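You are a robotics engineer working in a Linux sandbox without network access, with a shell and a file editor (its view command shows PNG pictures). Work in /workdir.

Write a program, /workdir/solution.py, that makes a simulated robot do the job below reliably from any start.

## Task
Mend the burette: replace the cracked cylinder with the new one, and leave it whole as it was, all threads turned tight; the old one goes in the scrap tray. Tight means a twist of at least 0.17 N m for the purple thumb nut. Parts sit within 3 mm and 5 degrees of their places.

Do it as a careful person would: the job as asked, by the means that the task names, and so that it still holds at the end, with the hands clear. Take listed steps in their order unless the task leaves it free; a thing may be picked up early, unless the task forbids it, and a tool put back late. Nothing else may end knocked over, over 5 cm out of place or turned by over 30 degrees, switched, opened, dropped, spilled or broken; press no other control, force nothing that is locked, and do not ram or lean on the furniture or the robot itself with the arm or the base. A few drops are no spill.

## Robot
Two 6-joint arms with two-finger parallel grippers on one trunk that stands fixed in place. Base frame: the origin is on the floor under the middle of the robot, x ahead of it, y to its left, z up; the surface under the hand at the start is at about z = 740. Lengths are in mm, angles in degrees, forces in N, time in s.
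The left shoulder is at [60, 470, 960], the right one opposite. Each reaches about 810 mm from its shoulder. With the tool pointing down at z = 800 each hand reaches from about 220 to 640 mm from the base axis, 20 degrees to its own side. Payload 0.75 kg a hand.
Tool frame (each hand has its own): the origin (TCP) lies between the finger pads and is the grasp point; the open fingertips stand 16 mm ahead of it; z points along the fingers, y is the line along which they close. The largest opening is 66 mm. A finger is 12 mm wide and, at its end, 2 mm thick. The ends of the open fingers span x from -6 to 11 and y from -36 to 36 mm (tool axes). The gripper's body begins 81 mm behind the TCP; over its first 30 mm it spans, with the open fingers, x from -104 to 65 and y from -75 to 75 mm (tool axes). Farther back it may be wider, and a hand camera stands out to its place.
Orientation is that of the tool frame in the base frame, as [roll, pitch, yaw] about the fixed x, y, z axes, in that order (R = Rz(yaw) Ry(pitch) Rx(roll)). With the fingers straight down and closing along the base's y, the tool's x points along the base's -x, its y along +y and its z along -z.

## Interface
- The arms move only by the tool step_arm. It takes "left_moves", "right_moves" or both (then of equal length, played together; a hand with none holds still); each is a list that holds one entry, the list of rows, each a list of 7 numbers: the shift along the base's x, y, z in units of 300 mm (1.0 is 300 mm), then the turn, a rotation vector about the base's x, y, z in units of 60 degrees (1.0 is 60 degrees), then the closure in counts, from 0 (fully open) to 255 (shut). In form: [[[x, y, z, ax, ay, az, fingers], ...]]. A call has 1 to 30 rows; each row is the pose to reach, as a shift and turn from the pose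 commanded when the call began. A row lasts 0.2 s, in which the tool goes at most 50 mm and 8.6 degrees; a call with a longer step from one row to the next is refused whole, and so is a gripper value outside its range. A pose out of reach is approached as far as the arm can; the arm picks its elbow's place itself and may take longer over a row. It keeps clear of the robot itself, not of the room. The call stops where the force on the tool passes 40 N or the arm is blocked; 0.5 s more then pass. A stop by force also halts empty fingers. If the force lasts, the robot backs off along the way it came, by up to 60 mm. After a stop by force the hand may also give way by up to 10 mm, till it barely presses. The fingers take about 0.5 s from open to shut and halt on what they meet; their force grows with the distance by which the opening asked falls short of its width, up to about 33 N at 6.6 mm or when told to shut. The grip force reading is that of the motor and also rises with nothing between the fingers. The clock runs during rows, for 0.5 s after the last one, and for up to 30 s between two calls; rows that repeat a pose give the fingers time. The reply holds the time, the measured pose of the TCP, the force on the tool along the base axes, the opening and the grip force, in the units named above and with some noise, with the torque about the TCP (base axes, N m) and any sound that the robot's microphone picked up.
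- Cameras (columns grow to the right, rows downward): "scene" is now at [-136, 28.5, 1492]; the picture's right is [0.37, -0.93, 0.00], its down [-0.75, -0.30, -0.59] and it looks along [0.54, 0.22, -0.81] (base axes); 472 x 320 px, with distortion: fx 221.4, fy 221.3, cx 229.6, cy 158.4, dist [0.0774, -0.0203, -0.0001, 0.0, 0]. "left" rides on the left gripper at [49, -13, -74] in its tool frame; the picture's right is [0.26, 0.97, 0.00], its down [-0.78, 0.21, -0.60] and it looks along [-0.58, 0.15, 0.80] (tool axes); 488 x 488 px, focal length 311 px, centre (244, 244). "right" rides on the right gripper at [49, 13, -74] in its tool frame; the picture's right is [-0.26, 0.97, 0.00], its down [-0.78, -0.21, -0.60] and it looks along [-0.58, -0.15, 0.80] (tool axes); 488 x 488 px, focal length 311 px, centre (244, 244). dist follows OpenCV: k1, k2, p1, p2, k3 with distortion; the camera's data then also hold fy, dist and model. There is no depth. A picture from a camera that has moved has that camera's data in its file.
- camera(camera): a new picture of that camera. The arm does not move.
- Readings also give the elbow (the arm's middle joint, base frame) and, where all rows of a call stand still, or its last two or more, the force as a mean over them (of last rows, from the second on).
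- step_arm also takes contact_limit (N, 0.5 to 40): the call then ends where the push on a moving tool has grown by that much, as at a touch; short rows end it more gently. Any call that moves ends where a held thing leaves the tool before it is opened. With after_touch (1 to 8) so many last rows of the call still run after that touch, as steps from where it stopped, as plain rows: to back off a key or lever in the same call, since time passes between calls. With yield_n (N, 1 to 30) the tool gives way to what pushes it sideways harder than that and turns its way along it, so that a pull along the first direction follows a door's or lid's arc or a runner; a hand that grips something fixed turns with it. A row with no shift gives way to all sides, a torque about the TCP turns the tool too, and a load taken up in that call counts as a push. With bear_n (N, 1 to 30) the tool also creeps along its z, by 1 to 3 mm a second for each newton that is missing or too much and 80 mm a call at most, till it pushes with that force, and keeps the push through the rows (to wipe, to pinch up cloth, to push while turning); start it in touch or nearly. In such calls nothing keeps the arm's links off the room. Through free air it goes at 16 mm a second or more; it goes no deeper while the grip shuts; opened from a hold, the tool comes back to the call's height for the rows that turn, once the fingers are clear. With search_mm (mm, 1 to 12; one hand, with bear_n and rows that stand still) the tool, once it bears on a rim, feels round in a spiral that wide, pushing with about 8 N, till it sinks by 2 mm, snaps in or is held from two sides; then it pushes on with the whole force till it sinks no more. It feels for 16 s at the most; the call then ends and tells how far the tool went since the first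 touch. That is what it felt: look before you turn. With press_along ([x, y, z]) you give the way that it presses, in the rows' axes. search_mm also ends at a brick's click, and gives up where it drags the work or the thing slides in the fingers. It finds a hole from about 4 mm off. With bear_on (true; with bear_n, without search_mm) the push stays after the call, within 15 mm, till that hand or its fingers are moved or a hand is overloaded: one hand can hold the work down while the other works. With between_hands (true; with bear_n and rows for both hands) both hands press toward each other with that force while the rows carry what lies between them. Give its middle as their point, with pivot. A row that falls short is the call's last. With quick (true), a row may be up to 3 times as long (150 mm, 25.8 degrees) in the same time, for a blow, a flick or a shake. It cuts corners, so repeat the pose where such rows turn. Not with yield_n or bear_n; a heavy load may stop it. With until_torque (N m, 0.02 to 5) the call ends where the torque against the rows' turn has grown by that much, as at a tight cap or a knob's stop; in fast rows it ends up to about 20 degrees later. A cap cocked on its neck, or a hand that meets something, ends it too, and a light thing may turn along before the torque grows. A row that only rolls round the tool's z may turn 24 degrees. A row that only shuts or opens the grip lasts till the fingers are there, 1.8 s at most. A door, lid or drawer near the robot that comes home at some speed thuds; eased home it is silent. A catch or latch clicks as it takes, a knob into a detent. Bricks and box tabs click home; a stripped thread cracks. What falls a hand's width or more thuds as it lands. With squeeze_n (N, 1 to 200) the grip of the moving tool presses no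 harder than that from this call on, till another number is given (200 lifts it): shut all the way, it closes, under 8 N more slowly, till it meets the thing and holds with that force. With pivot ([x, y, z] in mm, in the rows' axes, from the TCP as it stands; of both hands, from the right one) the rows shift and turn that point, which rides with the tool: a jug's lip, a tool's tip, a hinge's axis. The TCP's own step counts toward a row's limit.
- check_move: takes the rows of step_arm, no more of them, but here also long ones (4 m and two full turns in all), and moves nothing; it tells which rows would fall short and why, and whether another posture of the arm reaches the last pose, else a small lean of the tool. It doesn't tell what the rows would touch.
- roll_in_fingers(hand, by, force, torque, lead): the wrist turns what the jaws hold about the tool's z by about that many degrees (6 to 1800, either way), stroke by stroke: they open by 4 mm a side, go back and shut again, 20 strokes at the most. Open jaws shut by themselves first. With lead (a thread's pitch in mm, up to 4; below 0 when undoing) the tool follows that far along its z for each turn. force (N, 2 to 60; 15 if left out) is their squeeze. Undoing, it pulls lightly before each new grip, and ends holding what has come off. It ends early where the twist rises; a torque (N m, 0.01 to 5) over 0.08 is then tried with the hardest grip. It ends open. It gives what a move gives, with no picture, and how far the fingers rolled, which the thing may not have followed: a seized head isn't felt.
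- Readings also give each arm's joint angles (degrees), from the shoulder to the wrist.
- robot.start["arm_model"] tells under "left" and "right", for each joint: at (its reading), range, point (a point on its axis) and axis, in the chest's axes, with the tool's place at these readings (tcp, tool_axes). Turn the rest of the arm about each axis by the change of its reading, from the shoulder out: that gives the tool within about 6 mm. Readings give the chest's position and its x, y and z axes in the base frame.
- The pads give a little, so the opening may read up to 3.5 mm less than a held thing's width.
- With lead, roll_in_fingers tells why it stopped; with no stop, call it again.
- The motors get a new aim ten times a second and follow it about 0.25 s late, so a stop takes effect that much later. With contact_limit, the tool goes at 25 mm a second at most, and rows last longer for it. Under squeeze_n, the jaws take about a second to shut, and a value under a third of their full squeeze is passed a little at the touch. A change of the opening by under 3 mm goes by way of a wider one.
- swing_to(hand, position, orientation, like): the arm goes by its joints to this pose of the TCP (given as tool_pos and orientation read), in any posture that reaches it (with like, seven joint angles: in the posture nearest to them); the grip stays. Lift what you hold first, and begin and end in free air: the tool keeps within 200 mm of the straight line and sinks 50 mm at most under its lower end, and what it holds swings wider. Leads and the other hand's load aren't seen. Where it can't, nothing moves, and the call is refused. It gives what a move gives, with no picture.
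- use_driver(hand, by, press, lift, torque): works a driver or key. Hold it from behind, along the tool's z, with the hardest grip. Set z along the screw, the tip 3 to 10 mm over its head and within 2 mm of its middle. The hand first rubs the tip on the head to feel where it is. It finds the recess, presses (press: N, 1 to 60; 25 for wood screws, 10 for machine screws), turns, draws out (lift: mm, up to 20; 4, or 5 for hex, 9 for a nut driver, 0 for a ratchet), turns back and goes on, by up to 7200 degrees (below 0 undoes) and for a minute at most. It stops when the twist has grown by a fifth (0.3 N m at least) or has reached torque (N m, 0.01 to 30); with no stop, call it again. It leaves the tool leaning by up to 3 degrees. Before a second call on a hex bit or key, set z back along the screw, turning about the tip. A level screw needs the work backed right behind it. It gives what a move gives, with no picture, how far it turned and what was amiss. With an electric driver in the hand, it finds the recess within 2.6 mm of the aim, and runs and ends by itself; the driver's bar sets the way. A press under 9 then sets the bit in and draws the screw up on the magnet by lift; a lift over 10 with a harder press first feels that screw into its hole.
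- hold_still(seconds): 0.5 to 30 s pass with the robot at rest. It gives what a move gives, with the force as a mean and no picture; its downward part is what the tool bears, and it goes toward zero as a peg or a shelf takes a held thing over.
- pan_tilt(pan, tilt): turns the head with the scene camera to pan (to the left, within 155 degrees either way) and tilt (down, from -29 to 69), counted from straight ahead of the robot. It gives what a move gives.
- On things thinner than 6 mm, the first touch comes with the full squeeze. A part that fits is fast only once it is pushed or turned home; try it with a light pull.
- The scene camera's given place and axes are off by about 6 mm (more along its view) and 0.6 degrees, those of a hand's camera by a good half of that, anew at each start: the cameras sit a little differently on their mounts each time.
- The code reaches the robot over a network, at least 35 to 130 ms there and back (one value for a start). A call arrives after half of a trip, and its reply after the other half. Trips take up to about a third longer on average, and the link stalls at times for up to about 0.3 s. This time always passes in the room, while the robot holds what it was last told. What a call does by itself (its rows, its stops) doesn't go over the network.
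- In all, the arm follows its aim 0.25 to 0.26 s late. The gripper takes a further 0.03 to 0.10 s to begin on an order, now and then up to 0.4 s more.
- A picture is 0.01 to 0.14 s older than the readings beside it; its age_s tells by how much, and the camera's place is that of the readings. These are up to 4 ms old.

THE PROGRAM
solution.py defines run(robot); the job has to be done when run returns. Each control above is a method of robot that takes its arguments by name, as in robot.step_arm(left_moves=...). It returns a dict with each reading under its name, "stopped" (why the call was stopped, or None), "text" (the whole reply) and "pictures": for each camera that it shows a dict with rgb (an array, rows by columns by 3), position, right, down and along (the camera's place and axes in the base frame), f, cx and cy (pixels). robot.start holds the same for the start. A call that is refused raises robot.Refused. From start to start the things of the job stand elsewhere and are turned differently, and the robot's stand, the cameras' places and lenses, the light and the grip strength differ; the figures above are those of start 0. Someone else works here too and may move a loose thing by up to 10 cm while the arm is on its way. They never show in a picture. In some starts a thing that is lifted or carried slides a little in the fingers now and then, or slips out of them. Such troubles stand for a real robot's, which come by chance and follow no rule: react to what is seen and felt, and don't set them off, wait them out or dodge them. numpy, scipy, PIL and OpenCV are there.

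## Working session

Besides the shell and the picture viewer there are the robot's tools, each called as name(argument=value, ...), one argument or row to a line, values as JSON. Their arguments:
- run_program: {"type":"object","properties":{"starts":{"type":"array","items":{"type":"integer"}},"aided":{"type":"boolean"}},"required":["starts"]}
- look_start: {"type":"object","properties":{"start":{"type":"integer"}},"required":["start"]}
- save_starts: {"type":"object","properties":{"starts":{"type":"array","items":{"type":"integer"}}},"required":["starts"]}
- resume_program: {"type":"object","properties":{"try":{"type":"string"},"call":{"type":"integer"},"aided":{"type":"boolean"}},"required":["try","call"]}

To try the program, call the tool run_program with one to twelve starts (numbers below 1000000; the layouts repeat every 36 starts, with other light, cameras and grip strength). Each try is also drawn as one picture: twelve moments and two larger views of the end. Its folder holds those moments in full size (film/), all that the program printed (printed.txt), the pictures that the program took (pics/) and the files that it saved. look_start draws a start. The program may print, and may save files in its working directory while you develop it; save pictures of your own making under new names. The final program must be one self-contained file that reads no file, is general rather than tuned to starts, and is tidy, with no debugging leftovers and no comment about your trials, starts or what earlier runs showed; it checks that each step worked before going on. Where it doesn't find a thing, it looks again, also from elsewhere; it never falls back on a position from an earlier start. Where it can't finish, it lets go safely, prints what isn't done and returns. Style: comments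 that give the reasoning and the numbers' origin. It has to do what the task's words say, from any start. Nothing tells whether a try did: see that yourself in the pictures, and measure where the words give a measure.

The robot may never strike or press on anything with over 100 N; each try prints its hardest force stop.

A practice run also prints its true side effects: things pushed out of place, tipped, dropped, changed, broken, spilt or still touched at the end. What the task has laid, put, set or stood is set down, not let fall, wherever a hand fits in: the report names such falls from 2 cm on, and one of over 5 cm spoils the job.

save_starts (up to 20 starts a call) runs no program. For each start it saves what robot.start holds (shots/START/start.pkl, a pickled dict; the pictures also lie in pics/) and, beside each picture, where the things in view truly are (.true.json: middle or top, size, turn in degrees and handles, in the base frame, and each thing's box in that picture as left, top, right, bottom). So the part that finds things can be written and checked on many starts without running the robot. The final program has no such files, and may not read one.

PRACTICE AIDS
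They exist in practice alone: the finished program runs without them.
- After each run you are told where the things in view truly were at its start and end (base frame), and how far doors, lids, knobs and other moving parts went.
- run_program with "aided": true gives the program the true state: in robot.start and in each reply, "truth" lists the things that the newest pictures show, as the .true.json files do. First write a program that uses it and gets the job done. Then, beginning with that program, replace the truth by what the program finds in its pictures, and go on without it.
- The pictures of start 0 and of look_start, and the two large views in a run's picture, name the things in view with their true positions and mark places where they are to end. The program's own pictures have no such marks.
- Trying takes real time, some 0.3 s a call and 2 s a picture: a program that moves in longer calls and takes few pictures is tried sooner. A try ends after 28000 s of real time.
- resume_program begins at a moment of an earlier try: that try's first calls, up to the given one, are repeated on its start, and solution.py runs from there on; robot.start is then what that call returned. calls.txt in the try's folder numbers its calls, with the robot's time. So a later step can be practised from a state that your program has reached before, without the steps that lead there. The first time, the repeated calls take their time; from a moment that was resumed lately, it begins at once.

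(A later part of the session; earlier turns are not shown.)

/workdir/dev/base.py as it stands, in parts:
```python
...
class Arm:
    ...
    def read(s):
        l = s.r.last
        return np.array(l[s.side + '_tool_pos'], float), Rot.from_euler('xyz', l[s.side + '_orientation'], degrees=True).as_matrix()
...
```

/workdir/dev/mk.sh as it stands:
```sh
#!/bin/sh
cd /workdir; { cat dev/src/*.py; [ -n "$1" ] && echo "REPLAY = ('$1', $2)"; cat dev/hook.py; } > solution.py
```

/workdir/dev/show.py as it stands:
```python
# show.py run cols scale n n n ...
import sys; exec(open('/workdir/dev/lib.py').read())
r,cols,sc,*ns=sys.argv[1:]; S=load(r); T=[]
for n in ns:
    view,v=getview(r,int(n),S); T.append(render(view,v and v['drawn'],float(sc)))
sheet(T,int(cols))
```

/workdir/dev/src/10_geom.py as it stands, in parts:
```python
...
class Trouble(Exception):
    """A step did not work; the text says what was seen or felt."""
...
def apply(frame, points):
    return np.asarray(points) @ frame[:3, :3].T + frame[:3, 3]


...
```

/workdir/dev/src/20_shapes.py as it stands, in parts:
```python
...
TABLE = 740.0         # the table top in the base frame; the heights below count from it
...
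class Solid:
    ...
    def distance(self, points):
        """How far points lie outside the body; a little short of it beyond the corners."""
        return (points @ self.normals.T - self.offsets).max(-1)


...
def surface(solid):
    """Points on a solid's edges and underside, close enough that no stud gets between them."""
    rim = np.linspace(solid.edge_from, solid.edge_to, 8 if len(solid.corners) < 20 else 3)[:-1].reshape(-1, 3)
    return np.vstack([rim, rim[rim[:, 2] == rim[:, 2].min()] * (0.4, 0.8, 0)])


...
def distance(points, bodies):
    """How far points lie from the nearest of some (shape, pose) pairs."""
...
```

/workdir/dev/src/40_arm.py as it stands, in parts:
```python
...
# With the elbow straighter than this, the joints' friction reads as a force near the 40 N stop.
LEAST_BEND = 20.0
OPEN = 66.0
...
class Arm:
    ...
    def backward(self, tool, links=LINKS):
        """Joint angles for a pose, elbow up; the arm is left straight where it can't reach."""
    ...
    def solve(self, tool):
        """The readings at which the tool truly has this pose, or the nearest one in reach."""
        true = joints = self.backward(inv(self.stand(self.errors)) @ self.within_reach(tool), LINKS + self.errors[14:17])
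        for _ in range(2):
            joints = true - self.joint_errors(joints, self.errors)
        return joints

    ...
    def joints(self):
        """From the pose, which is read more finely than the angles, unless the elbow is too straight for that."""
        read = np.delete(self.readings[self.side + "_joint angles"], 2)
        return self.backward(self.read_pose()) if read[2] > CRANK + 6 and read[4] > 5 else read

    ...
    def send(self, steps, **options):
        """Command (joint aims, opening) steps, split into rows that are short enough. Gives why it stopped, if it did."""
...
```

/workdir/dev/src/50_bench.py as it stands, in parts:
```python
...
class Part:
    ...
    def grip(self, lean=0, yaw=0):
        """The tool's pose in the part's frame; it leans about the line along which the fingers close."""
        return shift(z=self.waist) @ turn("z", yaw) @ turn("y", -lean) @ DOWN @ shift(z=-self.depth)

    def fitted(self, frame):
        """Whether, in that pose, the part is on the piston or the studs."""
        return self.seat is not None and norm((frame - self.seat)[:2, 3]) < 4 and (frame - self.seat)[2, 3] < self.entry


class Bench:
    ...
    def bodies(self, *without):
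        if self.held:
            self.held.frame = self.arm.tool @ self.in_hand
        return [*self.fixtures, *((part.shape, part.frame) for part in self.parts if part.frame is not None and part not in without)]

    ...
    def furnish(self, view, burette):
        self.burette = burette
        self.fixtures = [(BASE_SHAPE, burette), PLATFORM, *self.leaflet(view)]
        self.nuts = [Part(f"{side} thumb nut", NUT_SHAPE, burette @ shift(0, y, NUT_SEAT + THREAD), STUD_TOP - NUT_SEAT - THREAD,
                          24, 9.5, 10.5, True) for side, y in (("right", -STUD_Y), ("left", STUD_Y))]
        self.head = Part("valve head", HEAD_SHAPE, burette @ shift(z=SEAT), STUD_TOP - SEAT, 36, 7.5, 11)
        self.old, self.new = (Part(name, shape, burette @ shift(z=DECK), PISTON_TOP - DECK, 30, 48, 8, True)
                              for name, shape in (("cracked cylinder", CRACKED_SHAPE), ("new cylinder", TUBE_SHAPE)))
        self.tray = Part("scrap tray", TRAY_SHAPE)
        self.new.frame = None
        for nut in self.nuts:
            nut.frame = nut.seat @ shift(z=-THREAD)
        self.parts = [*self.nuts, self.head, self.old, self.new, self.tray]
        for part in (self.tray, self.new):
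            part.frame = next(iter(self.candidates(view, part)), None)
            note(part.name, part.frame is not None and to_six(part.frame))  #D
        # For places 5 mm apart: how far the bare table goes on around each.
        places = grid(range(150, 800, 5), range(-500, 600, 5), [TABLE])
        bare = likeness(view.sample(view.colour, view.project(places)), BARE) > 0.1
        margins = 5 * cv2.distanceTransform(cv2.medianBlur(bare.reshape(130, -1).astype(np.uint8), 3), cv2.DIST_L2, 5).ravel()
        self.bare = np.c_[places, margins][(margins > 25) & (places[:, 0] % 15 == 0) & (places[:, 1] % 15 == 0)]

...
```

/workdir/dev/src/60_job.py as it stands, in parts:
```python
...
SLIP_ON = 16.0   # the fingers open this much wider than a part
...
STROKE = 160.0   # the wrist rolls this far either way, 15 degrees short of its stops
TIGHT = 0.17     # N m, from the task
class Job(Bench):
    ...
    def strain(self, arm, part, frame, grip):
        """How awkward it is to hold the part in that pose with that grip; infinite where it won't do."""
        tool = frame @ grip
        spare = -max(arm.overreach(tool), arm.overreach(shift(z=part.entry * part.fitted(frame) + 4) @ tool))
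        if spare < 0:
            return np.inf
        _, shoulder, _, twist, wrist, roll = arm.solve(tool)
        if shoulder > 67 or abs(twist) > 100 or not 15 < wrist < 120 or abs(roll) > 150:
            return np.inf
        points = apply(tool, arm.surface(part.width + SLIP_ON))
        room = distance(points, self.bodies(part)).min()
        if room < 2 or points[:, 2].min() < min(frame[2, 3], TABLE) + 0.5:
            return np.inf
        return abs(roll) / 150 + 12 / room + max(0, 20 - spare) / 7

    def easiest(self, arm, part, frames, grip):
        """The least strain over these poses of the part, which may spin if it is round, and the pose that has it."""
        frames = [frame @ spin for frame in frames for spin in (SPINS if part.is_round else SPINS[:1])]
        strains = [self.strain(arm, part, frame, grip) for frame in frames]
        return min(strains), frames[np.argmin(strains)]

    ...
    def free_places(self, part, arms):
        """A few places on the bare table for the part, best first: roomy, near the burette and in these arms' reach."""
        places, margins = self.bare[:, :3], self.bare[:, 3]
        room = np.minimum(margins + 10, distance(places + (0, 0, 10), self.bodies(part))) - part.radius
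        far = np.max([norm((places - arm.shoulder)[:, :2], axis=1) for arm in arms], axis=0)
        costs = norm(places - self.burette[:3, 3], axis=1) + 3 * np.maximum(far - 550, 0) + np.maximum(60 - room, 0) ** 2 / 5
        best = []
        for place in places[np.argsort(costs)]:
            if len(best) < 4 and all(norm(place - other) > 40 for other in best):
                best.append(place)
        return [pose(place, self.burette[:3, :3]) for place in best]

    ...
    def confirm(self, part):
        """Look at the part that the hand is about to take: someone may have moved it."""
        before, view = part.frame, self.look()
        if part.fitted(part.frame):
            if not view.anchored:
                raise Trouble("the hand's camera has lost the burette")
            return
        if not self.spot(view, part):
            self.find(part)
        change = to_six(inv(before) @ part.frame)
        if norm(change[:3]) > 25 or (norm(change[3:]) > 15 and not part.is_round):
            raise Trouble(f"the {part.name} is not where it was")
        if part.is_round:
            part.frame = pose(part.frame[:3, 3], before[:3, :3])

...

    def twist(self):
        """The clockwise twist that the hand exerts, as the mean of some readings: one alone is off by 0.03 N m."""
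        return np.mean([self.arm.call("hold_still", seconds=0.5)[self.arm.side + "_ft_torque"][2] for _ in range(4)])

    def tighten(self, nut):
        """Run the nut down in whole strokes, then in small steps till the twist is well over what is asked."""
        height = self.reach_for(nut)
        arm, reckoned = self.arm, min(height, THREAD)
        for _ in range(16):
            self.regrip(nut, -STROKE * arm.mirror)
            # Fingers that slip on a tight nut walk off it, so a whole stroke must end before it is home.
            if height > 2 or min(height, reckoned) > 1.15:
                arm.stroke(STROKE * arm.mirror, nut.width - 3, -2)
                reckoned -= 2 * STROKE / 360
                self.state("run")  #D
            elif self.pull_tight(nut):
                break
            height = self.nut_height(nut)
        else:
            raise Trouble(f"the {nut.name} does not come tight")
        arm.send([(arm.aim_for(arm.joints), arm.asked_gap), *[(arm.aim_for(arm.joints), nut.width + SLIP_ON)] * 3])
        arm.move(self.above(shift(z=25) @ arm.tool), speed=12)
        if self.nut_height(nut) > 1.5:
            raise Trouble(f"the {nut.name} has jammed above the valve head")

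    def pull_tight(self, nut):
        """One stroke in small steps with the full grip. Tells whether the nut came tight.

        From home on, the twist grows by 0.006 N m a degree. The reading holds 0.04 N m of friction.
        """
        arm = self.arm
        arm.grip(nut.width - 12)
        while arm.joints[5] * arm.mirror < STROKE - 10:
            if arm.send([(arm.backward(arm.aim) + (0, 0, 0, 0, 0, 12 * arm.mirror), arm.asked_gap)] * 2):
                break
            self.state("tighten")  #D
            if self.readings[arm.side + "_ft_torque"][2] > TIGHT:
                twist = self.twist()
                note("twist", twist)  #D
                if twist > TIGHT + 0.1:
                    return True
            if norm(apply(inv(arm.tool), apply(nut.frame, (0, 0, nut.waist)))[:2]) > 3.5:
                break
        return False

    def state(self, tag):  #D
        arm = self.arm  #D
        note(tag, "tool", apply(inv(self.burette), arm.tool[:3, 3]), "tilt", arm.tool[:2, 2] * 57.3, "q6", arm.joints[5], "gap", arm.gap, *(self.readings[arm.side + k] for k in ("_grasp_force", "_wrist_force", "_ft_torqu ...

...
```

run_program(
  starts=[0,6],
  aided=true,
)

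```text
start 0: the program ran to its end; ended at 109 s after 91 calls; force stops 0; side effects: none; picture: runs/020_start0/film.png
truly, at the start (base frame, mm): new cylinder middle [361.0, 49.0, 770.0], turned -40.0 degrees; valve head middle [450.0, 170.0, 841.0], turned -90.0 degrees; purple thumb nut middle [450.0, 214.0, 850.0], turned -90.0 degrees; purple thumb nut middle [450.0, 126.0, 850.0], turned -90.0 degrees; cracked cylinder middle [450.0, 170.0, 798.0], turned -90.0 degrees; scrap top [570.0, 68.0, 744.0], turned 89.0 degrees; scrap tray middle [570.0, 68.0, 754.0], turned 89.0 degrees
truly, at the end (base frame, mm): new cylinder middle [361.0, 49.0, 770.0], turned -40.0 degrees; valve head middle [450.0, 170.0, 841.0], turned -90.0 degrees; purple thumb nut middle [450.0, 214.0, 850.0], turned -128.0 degrees; purple thumb nut middle [450.0, 126.0, 850.0], turned 173.0 degrees; cracked cylinder middle [450.0, 170.0, 798.0], turned -90.0 degrees; scrap top [570.0, 68.0, 744.0], turned 89.0 degrees; scrap tray middle [570.0, 68.0, 754.0], turned 89.0 degrees; burette leaflet middle [767.0, 116.0, 873.0], turned -98.0 degrees

start 6: the program ran to its end; ended at 113 s after 92 calls; force stops 0; side effects: none; picture: runs/020_start6/film.png
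truly, at the start (base frame, mm): new cylinder middle [580.0, 91.0, 770.0], turned -65.0 degrees; valve head middle [450.0, 170.0, 841.0], turned -90.0 degrees; purple thumb nut middle [450.0, 214.0, 850.0], turned -90.0 degrees; purple thumb nut middle [450.0, 126.0, 850.0], turned -90.0 degrees; cracked cylinder middle [450.0, 170.0, 798.0], turned -90.0 degrees; scrap top [392.0, 25.0, 744.0], turned 60.0 degrees; scrap tray middle [392.0, 25.0, 754.0], turned 60.0 degrees
truly, at the end (base frame, mm): new cylinder middle [580.0, 91.0, 770.0], turned -65.0 degrees; valve head middle [450.0, 170.0, 841.0], turned -90.0 degrees; purple thumb nut middle [450.0, 214.0, 850.0], turned -122.0 degrees; purple thumb nut middle [450.0, 126.0, 850.0], turned 167.0 degrees; cracked cylinder middle [450.0, 170.0, 798.0], turned -90.0 degrees; scrap top [392.0, 25.0, 744.0], turned 60.0 degrees; scrap tray middle [392.0, 25.0, 754.0], turned 60.0 degrees; burette leaflet middle [763.0, 149.0, 873.0], turned -90.0 degrees
```

```bash
cd /workdir && f() { grep "step \|REPLY\|real" runs/$1/dbg.txt | sed -E 's/  +/ /g; s/\.0\b//g' | cut -d' ' -f4- | cut -c1-120; }; paste <(f 020_start0) <(f 020_start6)
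```

```text
20 0.86 0.15 23.9 [-0.53 0.36] [-109, -90]	20 0.93 0.14 23.8 [0.24 0.51] [-109, -90]
20 1.11 0.18 23.9 [-0.39 0.52] [-129, -90]	20 1.01 0.16 23.8 [0.47 0.53] [-129, -90]
8 0.89 0.21 23.9 [-0.4 0.55] [-137, -90]	8 0.9 0.17 23.8 [0.54 0.46] [-137, -90]
8 1.19 0.22 23.9 [-0.33 0.51] [-145, -90]	8 0.9 0.18 23.8 [0.6 0.48] [-145, -90]
8 1.23 0.23 23.9 [-0.26 0.54] [-152, -90]	8 0.82 0.16 23.8 [0.67 0.49] [-153, -90]
8 1.1 0.28 23.9 [-0.17 0.57] [-161, -90]	8 0.86 0.21 23.8 [0.74 0.4 ] [-161, -90]
8 1.23 0.29 23.7 [-0.1 0.59] [-164, -90]	8 0.91 0.22 23.4 [0.65 0.25] [-163, -90]
8 1.38 0.33 23.1 [-0.2 0.47] [-166, -90]	8 1.3 0.31 23 [0.65 0.3 ] [-166, -90]
8 1.79 0.4 23.1 [-0.14 0.49] [-172, -90]	8 1.6 0.34 23 [0.61 0.28] [-172, -90]
8 1.95 0.48 23.4 [-0.14 0.58] [-177, -90]	8 1.66 0.47 23.4 [0.22 0.34] [-178, -90]
8 2.15 0.54 23.4 [-0.72 0.61] [178, -90]	8 1.99 0.49 23.4 [-0.45 0.43] [178, -90]
8 1.62 0.28 23.4 [-2.21 0.58] [178, -90]	8 1.44 0.43 23.8 [-1.99 0.68] [177, -90]
8 1.33 0.31 22.9 [-3.88 0.27] [178, -90]	8 1.33 0.39 23 [-3.53 0.05] [177, -90]
8 1.29 0.22 23.7 [0.33 0.21] [178, -90]	8 1.19 0.32 23.8 [-1.21 0.23] [177, -90]
8 1.64 0.34 23.4 [0.38 0.3 ] [177, -90]	8 1.34 0.37 23 [-1.98 0.4 ] [177, -90]
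8 2.53 0.51 23.4 [-0.11 0.29] [174, -90]	8 2.15 0.52 23.4 [-2.12 0.39] [177, -90]
8 2.4 0.59 23.7 [-1.74 0.27] [174, -90]	8 2.11 0.49 23.4 [-2.92 0.4 ] [176, -90]
8 2.14 0.47 23.4 [-3.39 0.18] [173, -90]	8 1.21 0.33 23 [-4.63 0.1 ] [176, -90]
-8 -2 -0.51 23.1 [-3.99 0.31] [173, -90]	-8 -1.57 -0.32 23.8 [-0.69 0.11] [176, -90]
-8 -1.02 -0.21 23.4 [0.44 0.1 ] [174, -90]	-8 -1.6 -0.27 23 [-0.78 0.05] [176, -90]
-8 -2.05 -0.53 23.4 [-0.09 0. ] [174, -90]	-8 -2.36 -0.47 23 [-0.7 -0.08] [180, -90]
-8 -2.31 -0.4 23.1 [-0.21 0.01] [-178, -90]	-8 -1.88 -0.38 23 [-0.68 -0.18] [-172, -90]
-8 -1.63 -0.37 23.1 [-0.11 -0.13] [-170, -90]	-8 -1.33 -0.24 23 [-0.45 -0.17] [-163, -90]
-8 -1.33 -0.29 23.1 [-0.08 -0.13] [-161, -90]	-8 -1.53 -0.23 23 [-0.43 -0.23] [-155, -90]
-8 -1.32 -0.2 23.1 [-0.03 -0.23] [-153, -90]	-8 -0.97 -0.15 23 [-0.4 -0.29] [-147, -90]
-8 -1.18 -0.17 23.1 [-0.09 -0.26] [-145, -90]	-8 -0.9 -0.16 23 [-0.4 -0.25] [-139, -90]
-8 -0.88 -0.12 23.1 [-0.07 -0.28] [-137, -90]	-8 -0.79 -0.14 23 [-0.42 -0.23] [-131, -90]
-8 -0.99 -0.14 23.1 [-0.03 -0.29] [-129, -90]	-8 -0.72 -0.14 23 [-0.31 -0.22] [-123, -90]
20 1.24 0.15 23.4 [0.62 0.4 ] [-128, -108]	20 1.12 0.16 23 [-1.88 0.66] [-122, -109]
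20 1.24 0.17 23.4 [0.76 0.59] [-128, -128]	20 1.19 0.17 23 [-1.59 0.94] [-122, -128]
8 1.13 0.26 23.4 [0.82 0.57] [-128, -136]	8 1 0.23 23 [-1.44 1.06] [-122, -137]
8 1.05 0.24 23.4 [0.91 0.56] [-128, -144]	8 1.16 0.2 23 [-1.29 1.14] [-122, -144]
8 1.04 0.27 23.4 [0.88 0.45] [-128, -151]	8 1.04 0.25 23 [-1.11 1.3 ] [-122, -152]
8 1.45 0.27 23.1 [0.75 0.42] [-128, -158]	8 1.41 0.3 23 [-0.98 1.34] [-122, -159]
8 1.41 0.34 23.1 [0.72 0.35] [-128, -165]	8 1.71 0.36 23 [-1.02 1.26] [-122, -166]
8 1.65 0.39 23.1 [0.67 0.32] [-128, -172]	8 1.67 0.4 23 [-1.49 1.37] [-122, -171]
8 1.92 0.47 23.4 [0.28 0.11] [-128, -178]	8 1.95 0.45 23 [-1.15 1.27] [-122, -177]
8 2.33 0.52 23.4 [-0.22 0.05] [-128, 177]	8 1.9 0.52 23.4 [-1.66 1.16] [-122, 179]
8 1.61 0.44 23.7 [-1.78 0.2 ] [-128, 177]	8 1.87 0.46 23 [-3.07 1.26] [-122, 179]
8 1.67 0.37 23.1 [-3.31 0.21] [-128, 176]	8 1.86 0.46 22.6 [-4.64 1.14] [-122, 179]
8 2.18 0.49 22.9 [-4.69 0.31] [-128, 176]	8 1.93 0.47 23.4 [-0.53 0.83] [-122, 178]
8 1.29 0.31 23.4 [0. 0.35] [-128, 176]	8 2.34 0.61 23.4 [-0.73 0.8 ] [-122, 173]
8 2.51 0.57 23.4 [-0.44 0.5 ] [-128, 175]	8 2.39 0.64 23.4 [-0.82 0.9 ] [-122, 167]
8 2.19 0.52 23.7 [-1.48 0.5 ] [-128, 174]	8 2.47 0.59 23.8 [-2.4 0.6] [-122, 167]
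205.63 cpu 7.02 pics 12	210.04 cpu 7.51 pics 12
```

```bash
cd /workdir && cat > dev/ed.py <<'E'
def sub(f,*pairs):
    import glob
    f=glob.glob(f'/workdir/dev/src/{f}*')[0]; s=open(f).read()
    for a,b in zip(pairs[::2],pairs[1::2]):
        if isinstance(a,tuple):
            i=s.index(a[0]); j=s.index(a[1],i+1) if a[1] else len(s); s=s[:i]+b+s[j:]
        else:
            assert s.count(a)==1,(s.count(a),a); s=s.replace(a,b)
    open(f,'w').write(s)
E
python3 - <<'E'
exec(open('/workdir/dev/ed.py').read())
sub('40','LEAST_BEND = 20.0','LEAST_BEND = 26.0')
sub('50','36, 7.5, 11)','36, 9, 11)')
sub('60',('        if spare < 0:','    def easiest'),'''        if spare < -8:
            return np.inf
        _, shoulder, _, twist, wrist, roll = arm.solve(tool)
        if shoulder > 68 or abs(twist) > 100 or not 15 < wrist < 121 or abs(roll) > 155:
            return np.inf
        points = apply(tool, arm.surface(part.width + SLIP_ON))
        room, height = distance(points, self.bodies(part)).min(), points[:, 2].min() - min(frame[2, 3], TABLE)
        if room < 0.5 or height < -3:
            return np.inf
        return abs(roll) / 150 + 12 / room + (max(0, 20 - spare) / 8) ** 2 + max(0, 2 - height) ** 2 + max(0, shoulder - 64)

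''',
'''costs = norm(places - self.burette[:3, 3], axis=1) + 3 * np.maximum(far - 550, 0) + np.maximum(60 - room, 0) ** 2 / 5''',
'''offsets = places - self.burette[:3, 3]
        costs = norm(offsets, axis=1) + np.maximum(offsets[:, 0], 0) + 3 * np.maximum(far - 550, 0) + np.maximum(60 - room, 0) ** 2 / 5''',
'''        if part.fitted(part.frame):
            if not view.anchored:
                raise Trouble("the hand's camera has lost the burette")
            return
''','''        if part.fitted(part.frame):
            return
''',
('    def twist(self):','    def tighten'),'',
('        From home on','    def state'),'''        The twist grows by 0.011 N m a degree once the nut is home. Up to 0.2 N m of the reading is
        friction in the wrist and on the valve head, and the fingers slip from about 0.5 N m on.
        """
        arm, twist = self.arm, TIGHT
        arm.grip(0)
        while arm.joints[5] * arm.mirror < STROKE - 10:
            step = 18 if twist < TIGHT else 7
            if arm.send([(arm.backward(arm.aim) + (0, 0, 0, 0, 0, step * arm.mirror), 0)]):
                break
            self.state("tighten")  #D
            twist = self.readings[arm.side + "_ft_torque"][2]
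            if twist > TIGHT + 0.27:
                return True
            if norm(apply(inv(arm.tool), apply(nut.frame, (0, 0, nut.waist)))[:2]) > 3.5:
                break
        return False

''')
E
cat > dev/ev.sh <<'E'
#!/bin/bash
# ev.sh run [pattern]
cd /workdir; for d in $(ls -dv runs/$1*); do echo "== ${d#runs/} $(tail -1 $d/dbg.txt)"; grep "${2:-REPLY\|TROUBLE\|NOT SEEN\|CRASH}" $d/dbg.txt | sed -E 's/np.float64//g; s/array//g; s/  +/ /g; s/\(the readings.*//; s/\.0\b//g' | cut -c1-${3:-170} | uniq -f2; done
E
chmod +x dev/ev.sh; dev/mk.sh; python3 -c "import solution"
```

```text
(no output)
```

run_program(
  starts=[1,2,3,4,5,8,9,10,15,20,27,32],
  aided=true,
)

```text
start 1: the program ran to its end; ended at 781 s after 436 calls; force stops 4, the hardest at 40 N; side effects: none; picture: runs/021_start1/film.png
truly, at the start (base frame, mm): new cylinder middle [362.0, -96.0, 770.0], turned -20.0 degrees; valve head middle [450.0, 20.0, 841.0], turned -90.0 degrees; purple thumb nut middle [450.0, 64.0, 850.0], turned -90.0 degrees; purple thumb nut middle [450.0, -24.0, 850.0], turned -90.0 degrees; cracked cylinder middle [450.0, 20.0, 798.0], turned -90.0 degrees; scrap top [530.0, -177.0, 744.0], turned 166.0 degrees; scrap tray middle [530.0, -177.0, 754.0], turned 166.0 degrees
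truly, at the end (base frame, mm): valve head middle [450.0, 20.0, 841.0], turned -91.0 degrees; purple thumb nut middle [450.0, 64.0, 850.0], turned 96.0 degrees; purple thumb nut middle [450.0, -24.0, 850.0], turned -97.0 degrees; cracked cylinder middle [535.0, -176.0, 774.0], turned -133.0 degrees; scrap top [530.0, -177.0, 744.0], turned 166.0 degrees; folded purple works t-shirt middle [457.0, 505.0, 769.0], turned -89.0 degrees; folded purple works t-shirt middle [452.0, 507.0, 749.0], turned -91.0 degrees; scrap tray middle [530.0, -177.0, 754.0], turned 166.0 degrees
Trying again: the right thumb nut is not seen on its stud
Trying again: the valve head is not where it was
Trying again: the left arm was stopped: stopped in row 12 (left hand): the force on the tool passed its limit at 40 N (the readings are from after the stop); the commanded pose is now the measured one
Done

start 2: the program ran to its end; ended at 629 s after 355 calls; force stops 0; side effects: none; picture: runs/021_start2/film.png
truly, at the start (base frame, mm): new cylinder middle [469.0, -81.0, 770.0], turned -156.0 degrees; valve head middle [500.0, 170.0, 841.0], turned -90.0 degrees; purple thumb nut middle [500.0, 214.0, 850.0], turned -90.0 degrees; purple thumb nut middle [500.0, 126.0, 850.0], turned -90.0 degrees; cracked cylinder middle [500.0, 170.0, 798.0], turned -90.0 degrees; scrap top [434.0, 20.0, 744.0], turned 158.0 degrees; scrap tray middle [434.0, 20.0, 754.0], turned 158.0 degrees
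truly, at the end (base frame, mm): new cylinder middle [500.0, 170.0, 798.0], turned 158.0 degrees; valve head middle [500.0, 170.0, 841.0], turned -91.0 degrees; purple thumb nut middle [500.0, 214.0, 850.0], turned 96.0 degrees; purple thumb nut middle [500.0, 126.0, 850.0], turned 85.0 degrees; cracked cylinder middle [441.0, 20.0, 774.0], turned -59.0 degrees; scrap top [434.0, 20.0, 744.0], turned 159.0 degrees; folded purple works t-shirt middle [507.0, 655.0, 769.0], turned -89.0 degrees; folded purple works t-shirt middle [502.0, 657.0, 749.0], turned -91.0 degrees
Done

start 3: the program ran to its end; ended at 197 s after 105 calls; force stops 0; side effects: none; picture: runs/021_start3/film.png
truly, at the start (base frame, mm): new cylinder middle [375.0, 179.0, 770.0], turned 80.0 degrees; valve head middle [450.0, 120.0, 841.0], turned -90.0 degrees; purple thumb nut middle [450.0, 164.0, 850.0], turned -90.0 degrees; purple thumb nut middle [450.0, 76.0, 850.0], turned -90.0 degrees; cracked cylinder middle [450.0, 120.0, 798.0], turned -90.0 degrees; scrap top [389.0, -32.0, 744.0], turned -129.0 degrees; scrap tray middle [389.0, -32.0, 754.0], turned -129.0 degrees; burette leaflet middle [719.0, 79.0, 873.0], turned -99.0 degrees
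truly, at the end (base frame, mm): new cylinder middle [375.0, 179.0, 770.0], turned 80.0 degrees; valve head middle [450.0, 120.0, 842.0], turned -90.0 degrees; purple thumb nut middle [450.0, 164.0, 850.0], turned -90.0 degrees; purple thumb nut middle [468.0, -173.0, 753.0], turned -100.0 degrees; cracked cylinder middle [450.0, 120.0, 798.0], turned -90.0 degrees; scrap top [389.0, -33.0, 744.0], turned -129.0 degrees; scrap tray middle [389.0, -33.0, 754.0], turned -129.0 degrees; burette leaflet middle [719.0, 79.0, 873.0], turned -99.0 degrees
Trying again: the right thumb nut is not seen on its stud
Trying again: the right thumb nut is not seen on its stud
Trying again: the right thumb nut is not seen on its stud
Trying again: the right thumb nut is not seen on its stud
Trying again: the right thumb nut is not seen on its stud
Trying again: the right thumb nut is not seen on its stud
Trying again: the right thumb nut is not seen on its stud
Trying again: the right thumb nut is not seen on its stud
CRASH <run_path>.Trouble: the right thumb nut could not be moved

start 4: the program ran to its end; ended at 683 s after 384 calls; force stops 0; side effects: none; picture: runs/021_start4/film.png
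truly, at the start (base frame, mm): new cylinder middle [345.0, 105.0, 770.0], turned -72.0 degrees; valve head middle [450.0, 20.0, 841.0], turned -90.0 degrees; purple thumb nut middle [450.0, 64.0, 850.0], turned -90.0 degrees; purple thumb nut middle [450.0, -24.0, 850.0], turned -90.0 degrees; cracked cylinder middle [450.0, 20.0, 798.0], turned -90.0 degrees; scrap top [391.0, -125.0, 744.0], turned 136.0 degrees; scrap tray middle [391.0, -125.0, 754.0], turned 136.0 degrees; burette leaflet middle [662.0, 5.0, 873.0], turned -96.0 degrees
truly, at the end (base frame, mm): new cylinder middle [450.0, 20.0, 798.0], turned -58.0 degrees; valve head middle [450.0, 20.0, 841.0], turned -91.0 degrees; purple thumb nut middle [450.0, 64.0, 850.0], turned 75.0 degrees; purple thumb nut middle [450.0, -24.0, 850.0], turned -174.0 degrees; cracked cylinder middle [400.0, -123.0, 774.0], turned -120.0 degrees; scrap top [391.0, -125.0, 744.0], turned 137.0 degrees; folded purple works t-shirt middle [457.0, 505.0, 769.0], turned -89.0 degrees; folded purple works t-shirt middle [452.0, 507.0, 749.0], turned -91.0 degrees; scrap tray middle [391.0, -125.0, 754.0], turned 137.0 degrees
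Done

start 5: the program ran to its end; ended at 695 s after 414 calls; force stops 0; side effects: none; picture: runs/021_start5/film.png
truly, at the start (base frame, mm): new cylinder middle [466.0, -73.0, 770.0], turned 120.0 degrees; valve head middle [450.0, 120.0, 841.0], turned -90.0 degrees; purple thumb nut middle [450.0, 164.0, 850.0], turned -90.0 degrees; purple thumb nut middle [450.0, 76.0, 850.0], turned -90.0 degrees; cracked cylinder middle [450.0, 120.0, 798.0], turned -90.0 degrees; scrap top [350.0, -60.0, 744.0], turned -90.0 degrees; scrap tray middle [350.0, -60.0, 754.0], turned -90.0 degrees
truly, at the end (base frame, mm): new cylinder middle [450.0, 120.0, 798.0], turned 90.0 degrees; valve head middle [450.0, 120.0, 841.0], turned -91.0 degrees; purple thumb nut middle [450.0, 164.0, 850.0], turned 88.0 degrees; purple thumb nut middle [450.0, 76.0, 850.0], turned -49.0 degrees; cracked cylinder middle [357.0, -58.0, 774.0], turned -60.0 degrees; scrap top [350.0, -60.0, 744.0], turned -90.0 degrees; folded purple works t-shirt middle [457.0, 605.0, 769.0], turned -89.0 degrees; folded purple works t-shirt middle [452.0, 607.0, 749.0], turned -91.0 degrees
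Trying again: the right thumb nut is not where it was
Trying again: the right thumb nut is not where it was
Done

start 8: the program ran to its end; ended at 648 s after 395 calls; force stops 0; side effects: none; picture: runs/021_start8/film.png
truly, at the start (base frame, mm): new cylinder middle [487.0, 274.0, 770.0], turned 83.0 degrees; valve head middle [450.0, 170.0, 841.0], turned -90.0 degrees; purple thumb nut middle [450.0, 214.0, 850.0], turned -90.0 degrees; purple thumb nut middle [450.0, 126.0, 850.0], turned -90.0 degrees; cracked cylinder middle [450.0, 170.0, 798.0], turned -90.0 degrees; scrap top [425.0, -13.0, 744.0], turned 12.0 degrees; scrap tray middle [425.0, -13.0, 754.0], turned 12.0 degrees
truly, at the end (base frame, mm): new cylinder middle [450.0, 170.0, 798.0], turned 34.0 degrees; valve head middle [449.0, 170.0, 841.0], turned -90.0 degrees; purple thumb nut middle [450.0, 214.0, 850.0], turned 100.0 degrees; purple thumb nut middle [450.0, 126.0, 850.0], turned -113.0 degrees; cracked cylinder middle [428.0, -11.0, 774.0], turned -54.0 degrees; scrap top [425.0, -13.0, 744.0], turned 12.0 degrees; folded purple works t-shirt middle [457.0, 655.0, 769.0], turned -89.0 degrees; folded purple works t-shirt middle [452.0, 657.0, 749.0], turned -91.0 degrees
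Done

start 9: the program ran to its end; ended at 350 s after 179 calls; force stops 3, the hardest at 40 N; side effects: none; picture: runs/021_start9/film.png
truly, at the start (base frame, mm): new cylinder middle [557.0, -146.0, 770.0], turned 6.0 degrees; valve head middle [450.0, -80.0, 841.0], turned -90.0 degrees; purple thumb nut middle [450.0, -36.0, 850.0], turned -90.0 degrees; purple thumb nut middle [450.0, -124.0, 850.0], turned -90.0 degrees; cracked cylinder middle [450.0, -80.0, 798.0], turned -90.0 degrees; scrap top [350.0, -260.0, 744.0], turned -90.0 degrees; scrap tray middle [350.0, -260.0, 754.0], turned -90.0 degrees
truly, at the end (base frame, mm): new cylinder middle [557.0, -146.0, 770.0], turned 6.0 degrees; valve head middle [522.0, -266.0, 753.0], turned -90.0 degrees; purple thumb nut middle [322.0, -1.0, 747.0], turned 114.0 degrees; purple thumb nut middle [307.0, -122.0, 747.0], turned -126.0 degrees; cracked cylinder middle [450.0, -80.0, 798.0], turned -88.0 degrees; scrap top [350.0, -260.0, 744.0], turned -90.0 degrees; scrap tray middle [350.0, -260.0, 754.0], turned -90.0 degrees; folded purple works t-shirt middle [457.0, 405.0, 769.0], turned -89.0 degrees; folded purple works t-shirt middle [452.0, 407.0, 749.0], turned -91.0 degrees; burette leaflet middle [757.0, -145.0, 873.0], turned -96.0 degrees
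Trying again: the right arm was stopped: stopped in row 10 (right hand): the held thing left the tool; the commanded pose is now the measured one
CRASH <run_path>.Trouble: the cracked cylinder is nowhere to be seen

start 10: the program ran to its end; ended at 698 s after 391 calls; force stops 0; side effects: none; picture: runs/021_start10/film.png
truly, at the start (base frame, mm): new cylinder middle [566.0, -100.0, 770.0], turned -141.0 degrees; valve head middle [450.0, 120.0, 841.0], turned -90.0 degrees; purple thumb nut middle [450.0, 164.0, 850.0], turned -90.0 degrees; purple thumb nut middle [450.0, 76.0, 850.0], turned -90.0 degrees; cracked cylinder middle [450.0, 120.0, 798.0], turned -90.0 degrees; scrap top [409.0, -65.0, 744.0], turned -75.0 degrees; scrap tray middle [409.0, -65.0, 754.0], turned -75.0 degrees; burette leaflet middle [676.0, 155.0, 873.0], turned -85.0 degrees
truly, at the end (base frame, mm): new cylinder middle [450.0, 120.0, 798.0], turned 84.0 degrees; valve head middle [450.0, 119.0, 841.0], turned -90.0 degrees; purple thumb nut middle [450.0, 164.0, 850.0], turned 84.0 degrees; purple thumb nut middle [450.0, 76.0, 850.0], turned 79.0 degrees; cracked cylinder middle [415.0, -64.0, 774.0], turned -60.0 degrees; scrap top [409.0, -65.0, 744.0], turned -75.0 degrees; folded purple works t-shirt middle [457.0, 605.0, 769.0], turned -89.0 degrees; folded purple works t-shirt middle [452.0, 607.0, 749.0], turned -91.0 degrees
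Done

start 15: the program ran to its end; ended at 642 s after 376 calls; force stops 0; side effects: none; picture: runs/021_start15/film.png
truly, at the start (base frame, mm): new cylinder middle [536.0, -98.0, 770.0], turned -139.0 degrees; valve head middle [450.0, 70.0, 841.0], turned -90.0 degrees; purple thumb nut middle [450.0, 114.0, 850.0], turned -90.0 degrees; purple thumb nut middle [450.0, 26.0, 850.0], turned -90.0 degrees; cracked cylinder middle [450.0, 70.0, 798.0], turned -90.0 degrees; scrap top [377.0, -55.0, 744.0], turned -43.0 degrees; scrap tray middle [377.0, -55.0, 754.0], turned -43.0 degrees
truly, at the end (base frame, mm): new cylinder middle [450.0, 70.0, 798.0], turned -113.0 degrees; valve head middle [450.0, 70.0, 841.0], turned -90.0 degrees; purple thumb nut middle [450.0, 114.0, 850.0], turned 87.0 degrees; purple thumb nut middle [450.0, 26.0, 850.0], turned 113.0 degrees; cracked cylinder middle [382.0, -56.0, 774.0], turned -60.0 degrees; scrap top [377.0, -55.0, 744.0], turned -43.0 degrees; folded purple works t-shirt middle [457.0, 555.0, 769.0], turned -89.0 degrees; folded purple works t-shirt middle [452.0, 557.0, 749.0], turned -91.0 degrees
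Done

start 20: the program ran to its end; ended at 625 s after 360 calls; force stops 0; side effects: none; picture: runs/021_start20/film.png
truly, at the start (base frame, mm): new cylinder middle [443.0, -89.0, 770.0], turned -92.0 degrees; valve head middle [450.0, 120.0, 841.0], turned -90.0 degrees; purple thumb nut middle [450.0, 164.0, 850.0], turned -90.0 degrees; purple thumb nut middle [450.0, 76.0, 850.0], turned -90.0 degrees; cracked cylinder middle [450.0, 120.0, 798.0], turned -90.0 degrees; scrap top [350.0, -60.0, 744.0], turned -90.0 degrees; scrap tray middle [350.0, -60.0, 754.0], turned -90.0 degrees; burette leaflet middle [621.0, 206.0, 873.0], turned -91.0 degrees
truly, at the end (base frame, mm): new cylinder middle [450.0, 120.0, 798.0], turned -107.0 degrees; valve head middle [450.0, 120.0, 841.0], turned -91.0 degrees; purple thumb nut middle [450.0, 164.0, 850.0], turned 89.0 degrees; purple thumb nut middle [450.0, 76.0, 850.0], turned 73.0 degrees; cracked cylinder middle [354.0, -60.0, 774.0], turned -63.0 degrees; scrap top [350.0, -60.0, 744.0], turned -90.0 degrees; folded purple works t-shirt middle [457.0, 605.0, 769.0], turned -89.0 degrees; folded purple works t-shirt middle [452.0, 607.0, 749.0], turned -91.0 degrees; burette leaflet middle [621.0, 206.0, 873.0], turned -91.0 degrees
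Done

start 27: the program ran to its end; ended at 706 s after 412 calls; force stops 0; side effects: none; picture: runs/021_start27/film.png
truly, at the start (base frame, mm): new cylinder middle [446.0, 13.0, 770.0], turned 139.0 degrees; valve head middle [500.0, 170.0, 841.0], turned -90.0 degrees; purple thumb nut middle [500.0, 214.0, 850.0], turned -90.0 degrees; purple thumb nut middle [500.0, 126.0, 850.0], turned -90.0 degrees; cracked cylinder middle [500.0, 170.0, 798.0], turned -90.0 degrees; scrap top [581.0, -65.0, 744.0], turned 176.0 degrees; scrap tray middle [581.0, -65.0, 754.0], turned 176.0 degrees
truly, at the end (base frame, mm): valve head middle [499.0, 169.0, 841.0], turned -90.0 degrees; purple thumb nut middle [500.0, 214.0, 850.0], turned 121.0 degrees; purple thumb nut middle [500.0, 126.0, 850.0], turned 114.0 degrees; cracked cylinder middle [587.0, -67.0, 774.0], turned -74.0 degrees; scrap top [581.0, -65.0, 744.0], turned 176.0 degrees; folded purple works t-shirt middle [507.0, 655.0, 769.0], turned -89.0 degrees
Trying again: the left hand's camera does not make out the burette
Done

start 32: the program ran to its end; ended at 600 s after 380 calls; force stops 0; side effects: none; picture: runs/021_start32/film.png
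truly, at the start (base frame, mm): new cylinder middle [558.0, 235.0, 770.0], turned 141.0 degrees; valve head middle [500.0, 120.0, 841.0], turned -90.0 degrees; purple thumb nut middle [500.0, 164.0, 850.0], turned -90.0 degrees; purple thumb nut middle [500.0, 76.0, 850.0], turned -90.0 degrees; cracked cylinder middle [500.0, 120.0, 798.0], turned -90.0 degrees; scrap top [400.0, -60.0, 744.0], turned -90.0 degrees; scrap tray middle [400.0, -60.0, 754.0], turned -90.0 degrees
truly, at the end (base frame, mm): new cylinder middle [500.0, 120.0, 798.0], turned 95.0 degrees; valve head middle [500.0, 120.0, 841.0], turned -91.0 degrees; purple thumb nut middle [500.0, 164.0, 850.0], turned 83.0 degrees; purple thumb nut middle [500.0, 76.0, 850.0], turned 130.0 degrees; cracked cylinder middle [406.0, -58.0, 774.0], turned -59.0 degrees; scrap top [400.0, -60.0, 744.0], turned -90.0 degrees; folded purple works t-shirt middle [507.0, 605.0, 769.0], turned -89.0 degrees; folded purple works t-shirt middle [502.0, 607.0, 749.0], turned -91.0 degrees
Done
```

```bash
cd /workdir; dev/ev.sh 021
```

```text
== 021_start1 436 781s real 1233.87 cpu 68.04 pics 121
38 78s REPLY step_arm stopped in row 10 (right hand): the force on the tool passed its limit at 40 N 
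44 89s REPLY step_arm stopped in row 11 (right hand): the force on the tool passed its limit at 40 N 
49 99s REPLY step_arm stopped in row 13 (right hand): the force on the tool passed its limit at 40 N 
63 132s TROUBLE the right thumb nut is not seen on its stud
207 396s TROUBLE the valve head is not where it was
219 426s REPLY step_arm stopped in row 12 (left hand): the force on the tool passed its limit at 40 N 
219 426s TROUBLE the left arm was stopped: stopped in row 12 (left hand): the force on the tool passed its limit at 40 N 
== 021_start2 355 629s real 1037.61 cpu 53.16 pics 104
== 021_start3 105 197s real 241.28 cpu 11.86 pics 29
27 46s TROUBLE the right thumb nut is not seen on its stud
89 174s REPLY step_arm None {'heard': 'thud'}
93 182s TROUBLE the right thumb nut is not seen on its stud
105 197s CRASH Traceback (most recent call last):
== 021_start4 384 683s real 1148.22 cpu 46.07 pics 109
== 021_start5 414 695s real 1142.63 cpu 61.02 pics 106
308 527s TROUBLE the right thumb nut is not where it was
== 021_start8 395 648s real 1072.64 cpu 60.4 pics 104
== 021_start9 179 349s real 483.06 cpu 25.06 pics 62
67 139s REPLY step_arm stopped in row 5 (right hand): the force on the tool passed its limit at 40 N 
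76 153s REPLY step_arm stopped in row 10 (right hand): the force on the tool passed its limit at 40 N 
93 199s REPLY step_arm stopped in row 8 (right hand): the force on the tool passed its limit at 40 N 
147 285s REPLY step_arm stopped in row 10 (right hand): the held thing left the tool; the commanded pose is now the measured one {'stopped in row 10 (right hand)': 'the h
147 285s TROUBLE the right arm was stopped: stopped in row 10 (right hand): the held thing left the tool; the commanded pose is now the measured one
179 349s CRASH Traceback (most recent call last):
== 021_start10 391 698s real 1196.74 cpu 83.14 pics 116
== 021_start15 376 642s real 1026.42 cpu 42.99 pics 109
== 021_start20 360 625s real 1023.11 cpu 59.05 pics 104
== 021_start27 412 706s real 1122.79 cpu 49.03 pics 124
20 37s TROUBLE the left hand's camera does not make out the burette
== 021_start32 380 600s real 1026.71 cpu 42.08 pics 106
```

```bash
cd /workdir && c() { sed -E 's/np.float64//g; s/array//g; s/  +/ /g; s/\(the readings.*//; s/\.0\b//g; s/ sd \[.*//'; }; grep "mount\|locate\| nut pic\|undo tool" runs/021_start3/dbg.txt | c | cut -c1-150 | head -16;  echo; grep "mount\|locate\|burette " runs/021_start27/dbg.txt | c | head -12; python3 dev/show.py 021_start3 3 1 7 8 9
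```

```text
9 18s mount left [-1.9 -0.27 2.53 0.16 0.19 0.23] 0.86 [ 45.83 -13.52 -71.49]
10 18s locate left pic 4 [-15.67 33.55 3.06 1.89 1.21 1.93] share 0.56 99
12 22s locate left pic 5 [-16.67 1.05 2.01 -1.37 -1.84 2.06] share 0.67 57
14 27s locate left pic 6 [ 7.06 5.3 1.18 -3.23 2.45 1.87] share 0.73 162
16 31s locate left pic 7 [ 1.28 3.65 2.65 -0.04 0.44 0.04] share 0.70 113
18 34s locate left pic 8 [ 0.12 3.28 0.16 0.55 0.06 -0.14] share 0.78 87
21 38s locate left pic 9 [-0.13 2.4 -2.58 -0.2 0.17 0.09] share 0.80 99
21 38s nut pic 9 [ 1.13 -0.25 -0.69 1.08 4.17 0. ] share 0.65 72 height -0.69 [([450, 164, 850], -90, 0), ([450, 76, 850], -90, 0)]
27 46s locate left pic 10 [ 0.38 0.24 0.42 -0.09 0.13 -0.05] share 0.76 63
27 46s nut pic 10 [ 1.24 -0.32 -0.77 0.62 3.93 0. ] share 0.49 65 height -1.46 [([450, 164, 850], -90, 0), ([450, 76, 850], -90, 0)]
32 52s locate left pic 11 [-0.19 -0.23 0.01 -0.02 0.09 -0.05] share 0.94 58
32 52s nut pic 11 [ 1.1 -0.24 0.14 1. 3.96 -0. ] share 0.65 71 height -0.55 [([450, 164, 850], -90, 0), ([450, 76, 850], -90, 0)]
39 62s locate left pic 12 [-0.12 -0.25 0.53 -0.09 0.08 -0.11] share 0.91 72
39 62s nut pic 12 [ 1.32 -0.18 -0.39 0.23 4.19 0. ] share 0.52 70 height -0.94 [([450, 164, 850], -90, 0), ([450, 76, 850], -90, 0)]
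43 72s undo tool [ 1.85 -41.46 124.9 ] tilt [ 0.21 -0.02] q6 159.34 gap 23.4 31 [16.5, -16.2, -4.1] [0.2, 0, -0.01]
44 72s locate left pic 13 [-0.06 0.52 0.6 -0.17 -0.12 0.15] share 0.85 103

4 7s burette [512.89 179.42 740. -0. -0. -0.87] 0.94 45
9 18s mount left [-0.17 -0.67 -0.06 -0.21 0.48 0.31] 0.89 [ 49.43 -14.28 -73.22]
10 18s locate left pic 4 [ 6.76 -11.84 0.85 3.06 0.67 -1.18] share 0.52 91
12 21s locate left pic 5 [ 9.98 -2.82 -0.66 -0.29 3.74 -1.17] share 0.55 150
14 26s locate left pic 6 [-9.87 -3. 0.42 5.33 -1.38 0.23] share 0.59 99
16 30s locate left pic 7 [ 8.18 -9.17 -0.17 2.24 2.34 -1.18] share 0.57 147
18 33s locate left pic 8 [ 0. -13.47 -1.7 2.93 -0.92 -1.52] share 0.64 191
20 37s locate left pic 9 [-1.85 -0.69 1.06 -0.1 0.12 -0. ] share 0.91 111
27 45s mount left [-0.08 0.02 -0.01 0.01 0.04 -0.01] 0.87 [ 49.4 -14.35 -73.24]
28 45s locate left pic 12 [-0.36 1.55 0.4 -0.1 0.02 0. ] share 0.97 152
30 49s locate left pic 13 [ 1.02 0.23 -0.15 -0.16 0.01 0.01] share 0.93 119
32 54s locate left pic 14 [-0.67 -0.13 0.53 -0.05 0.01 0.01] share 0.99 190
```

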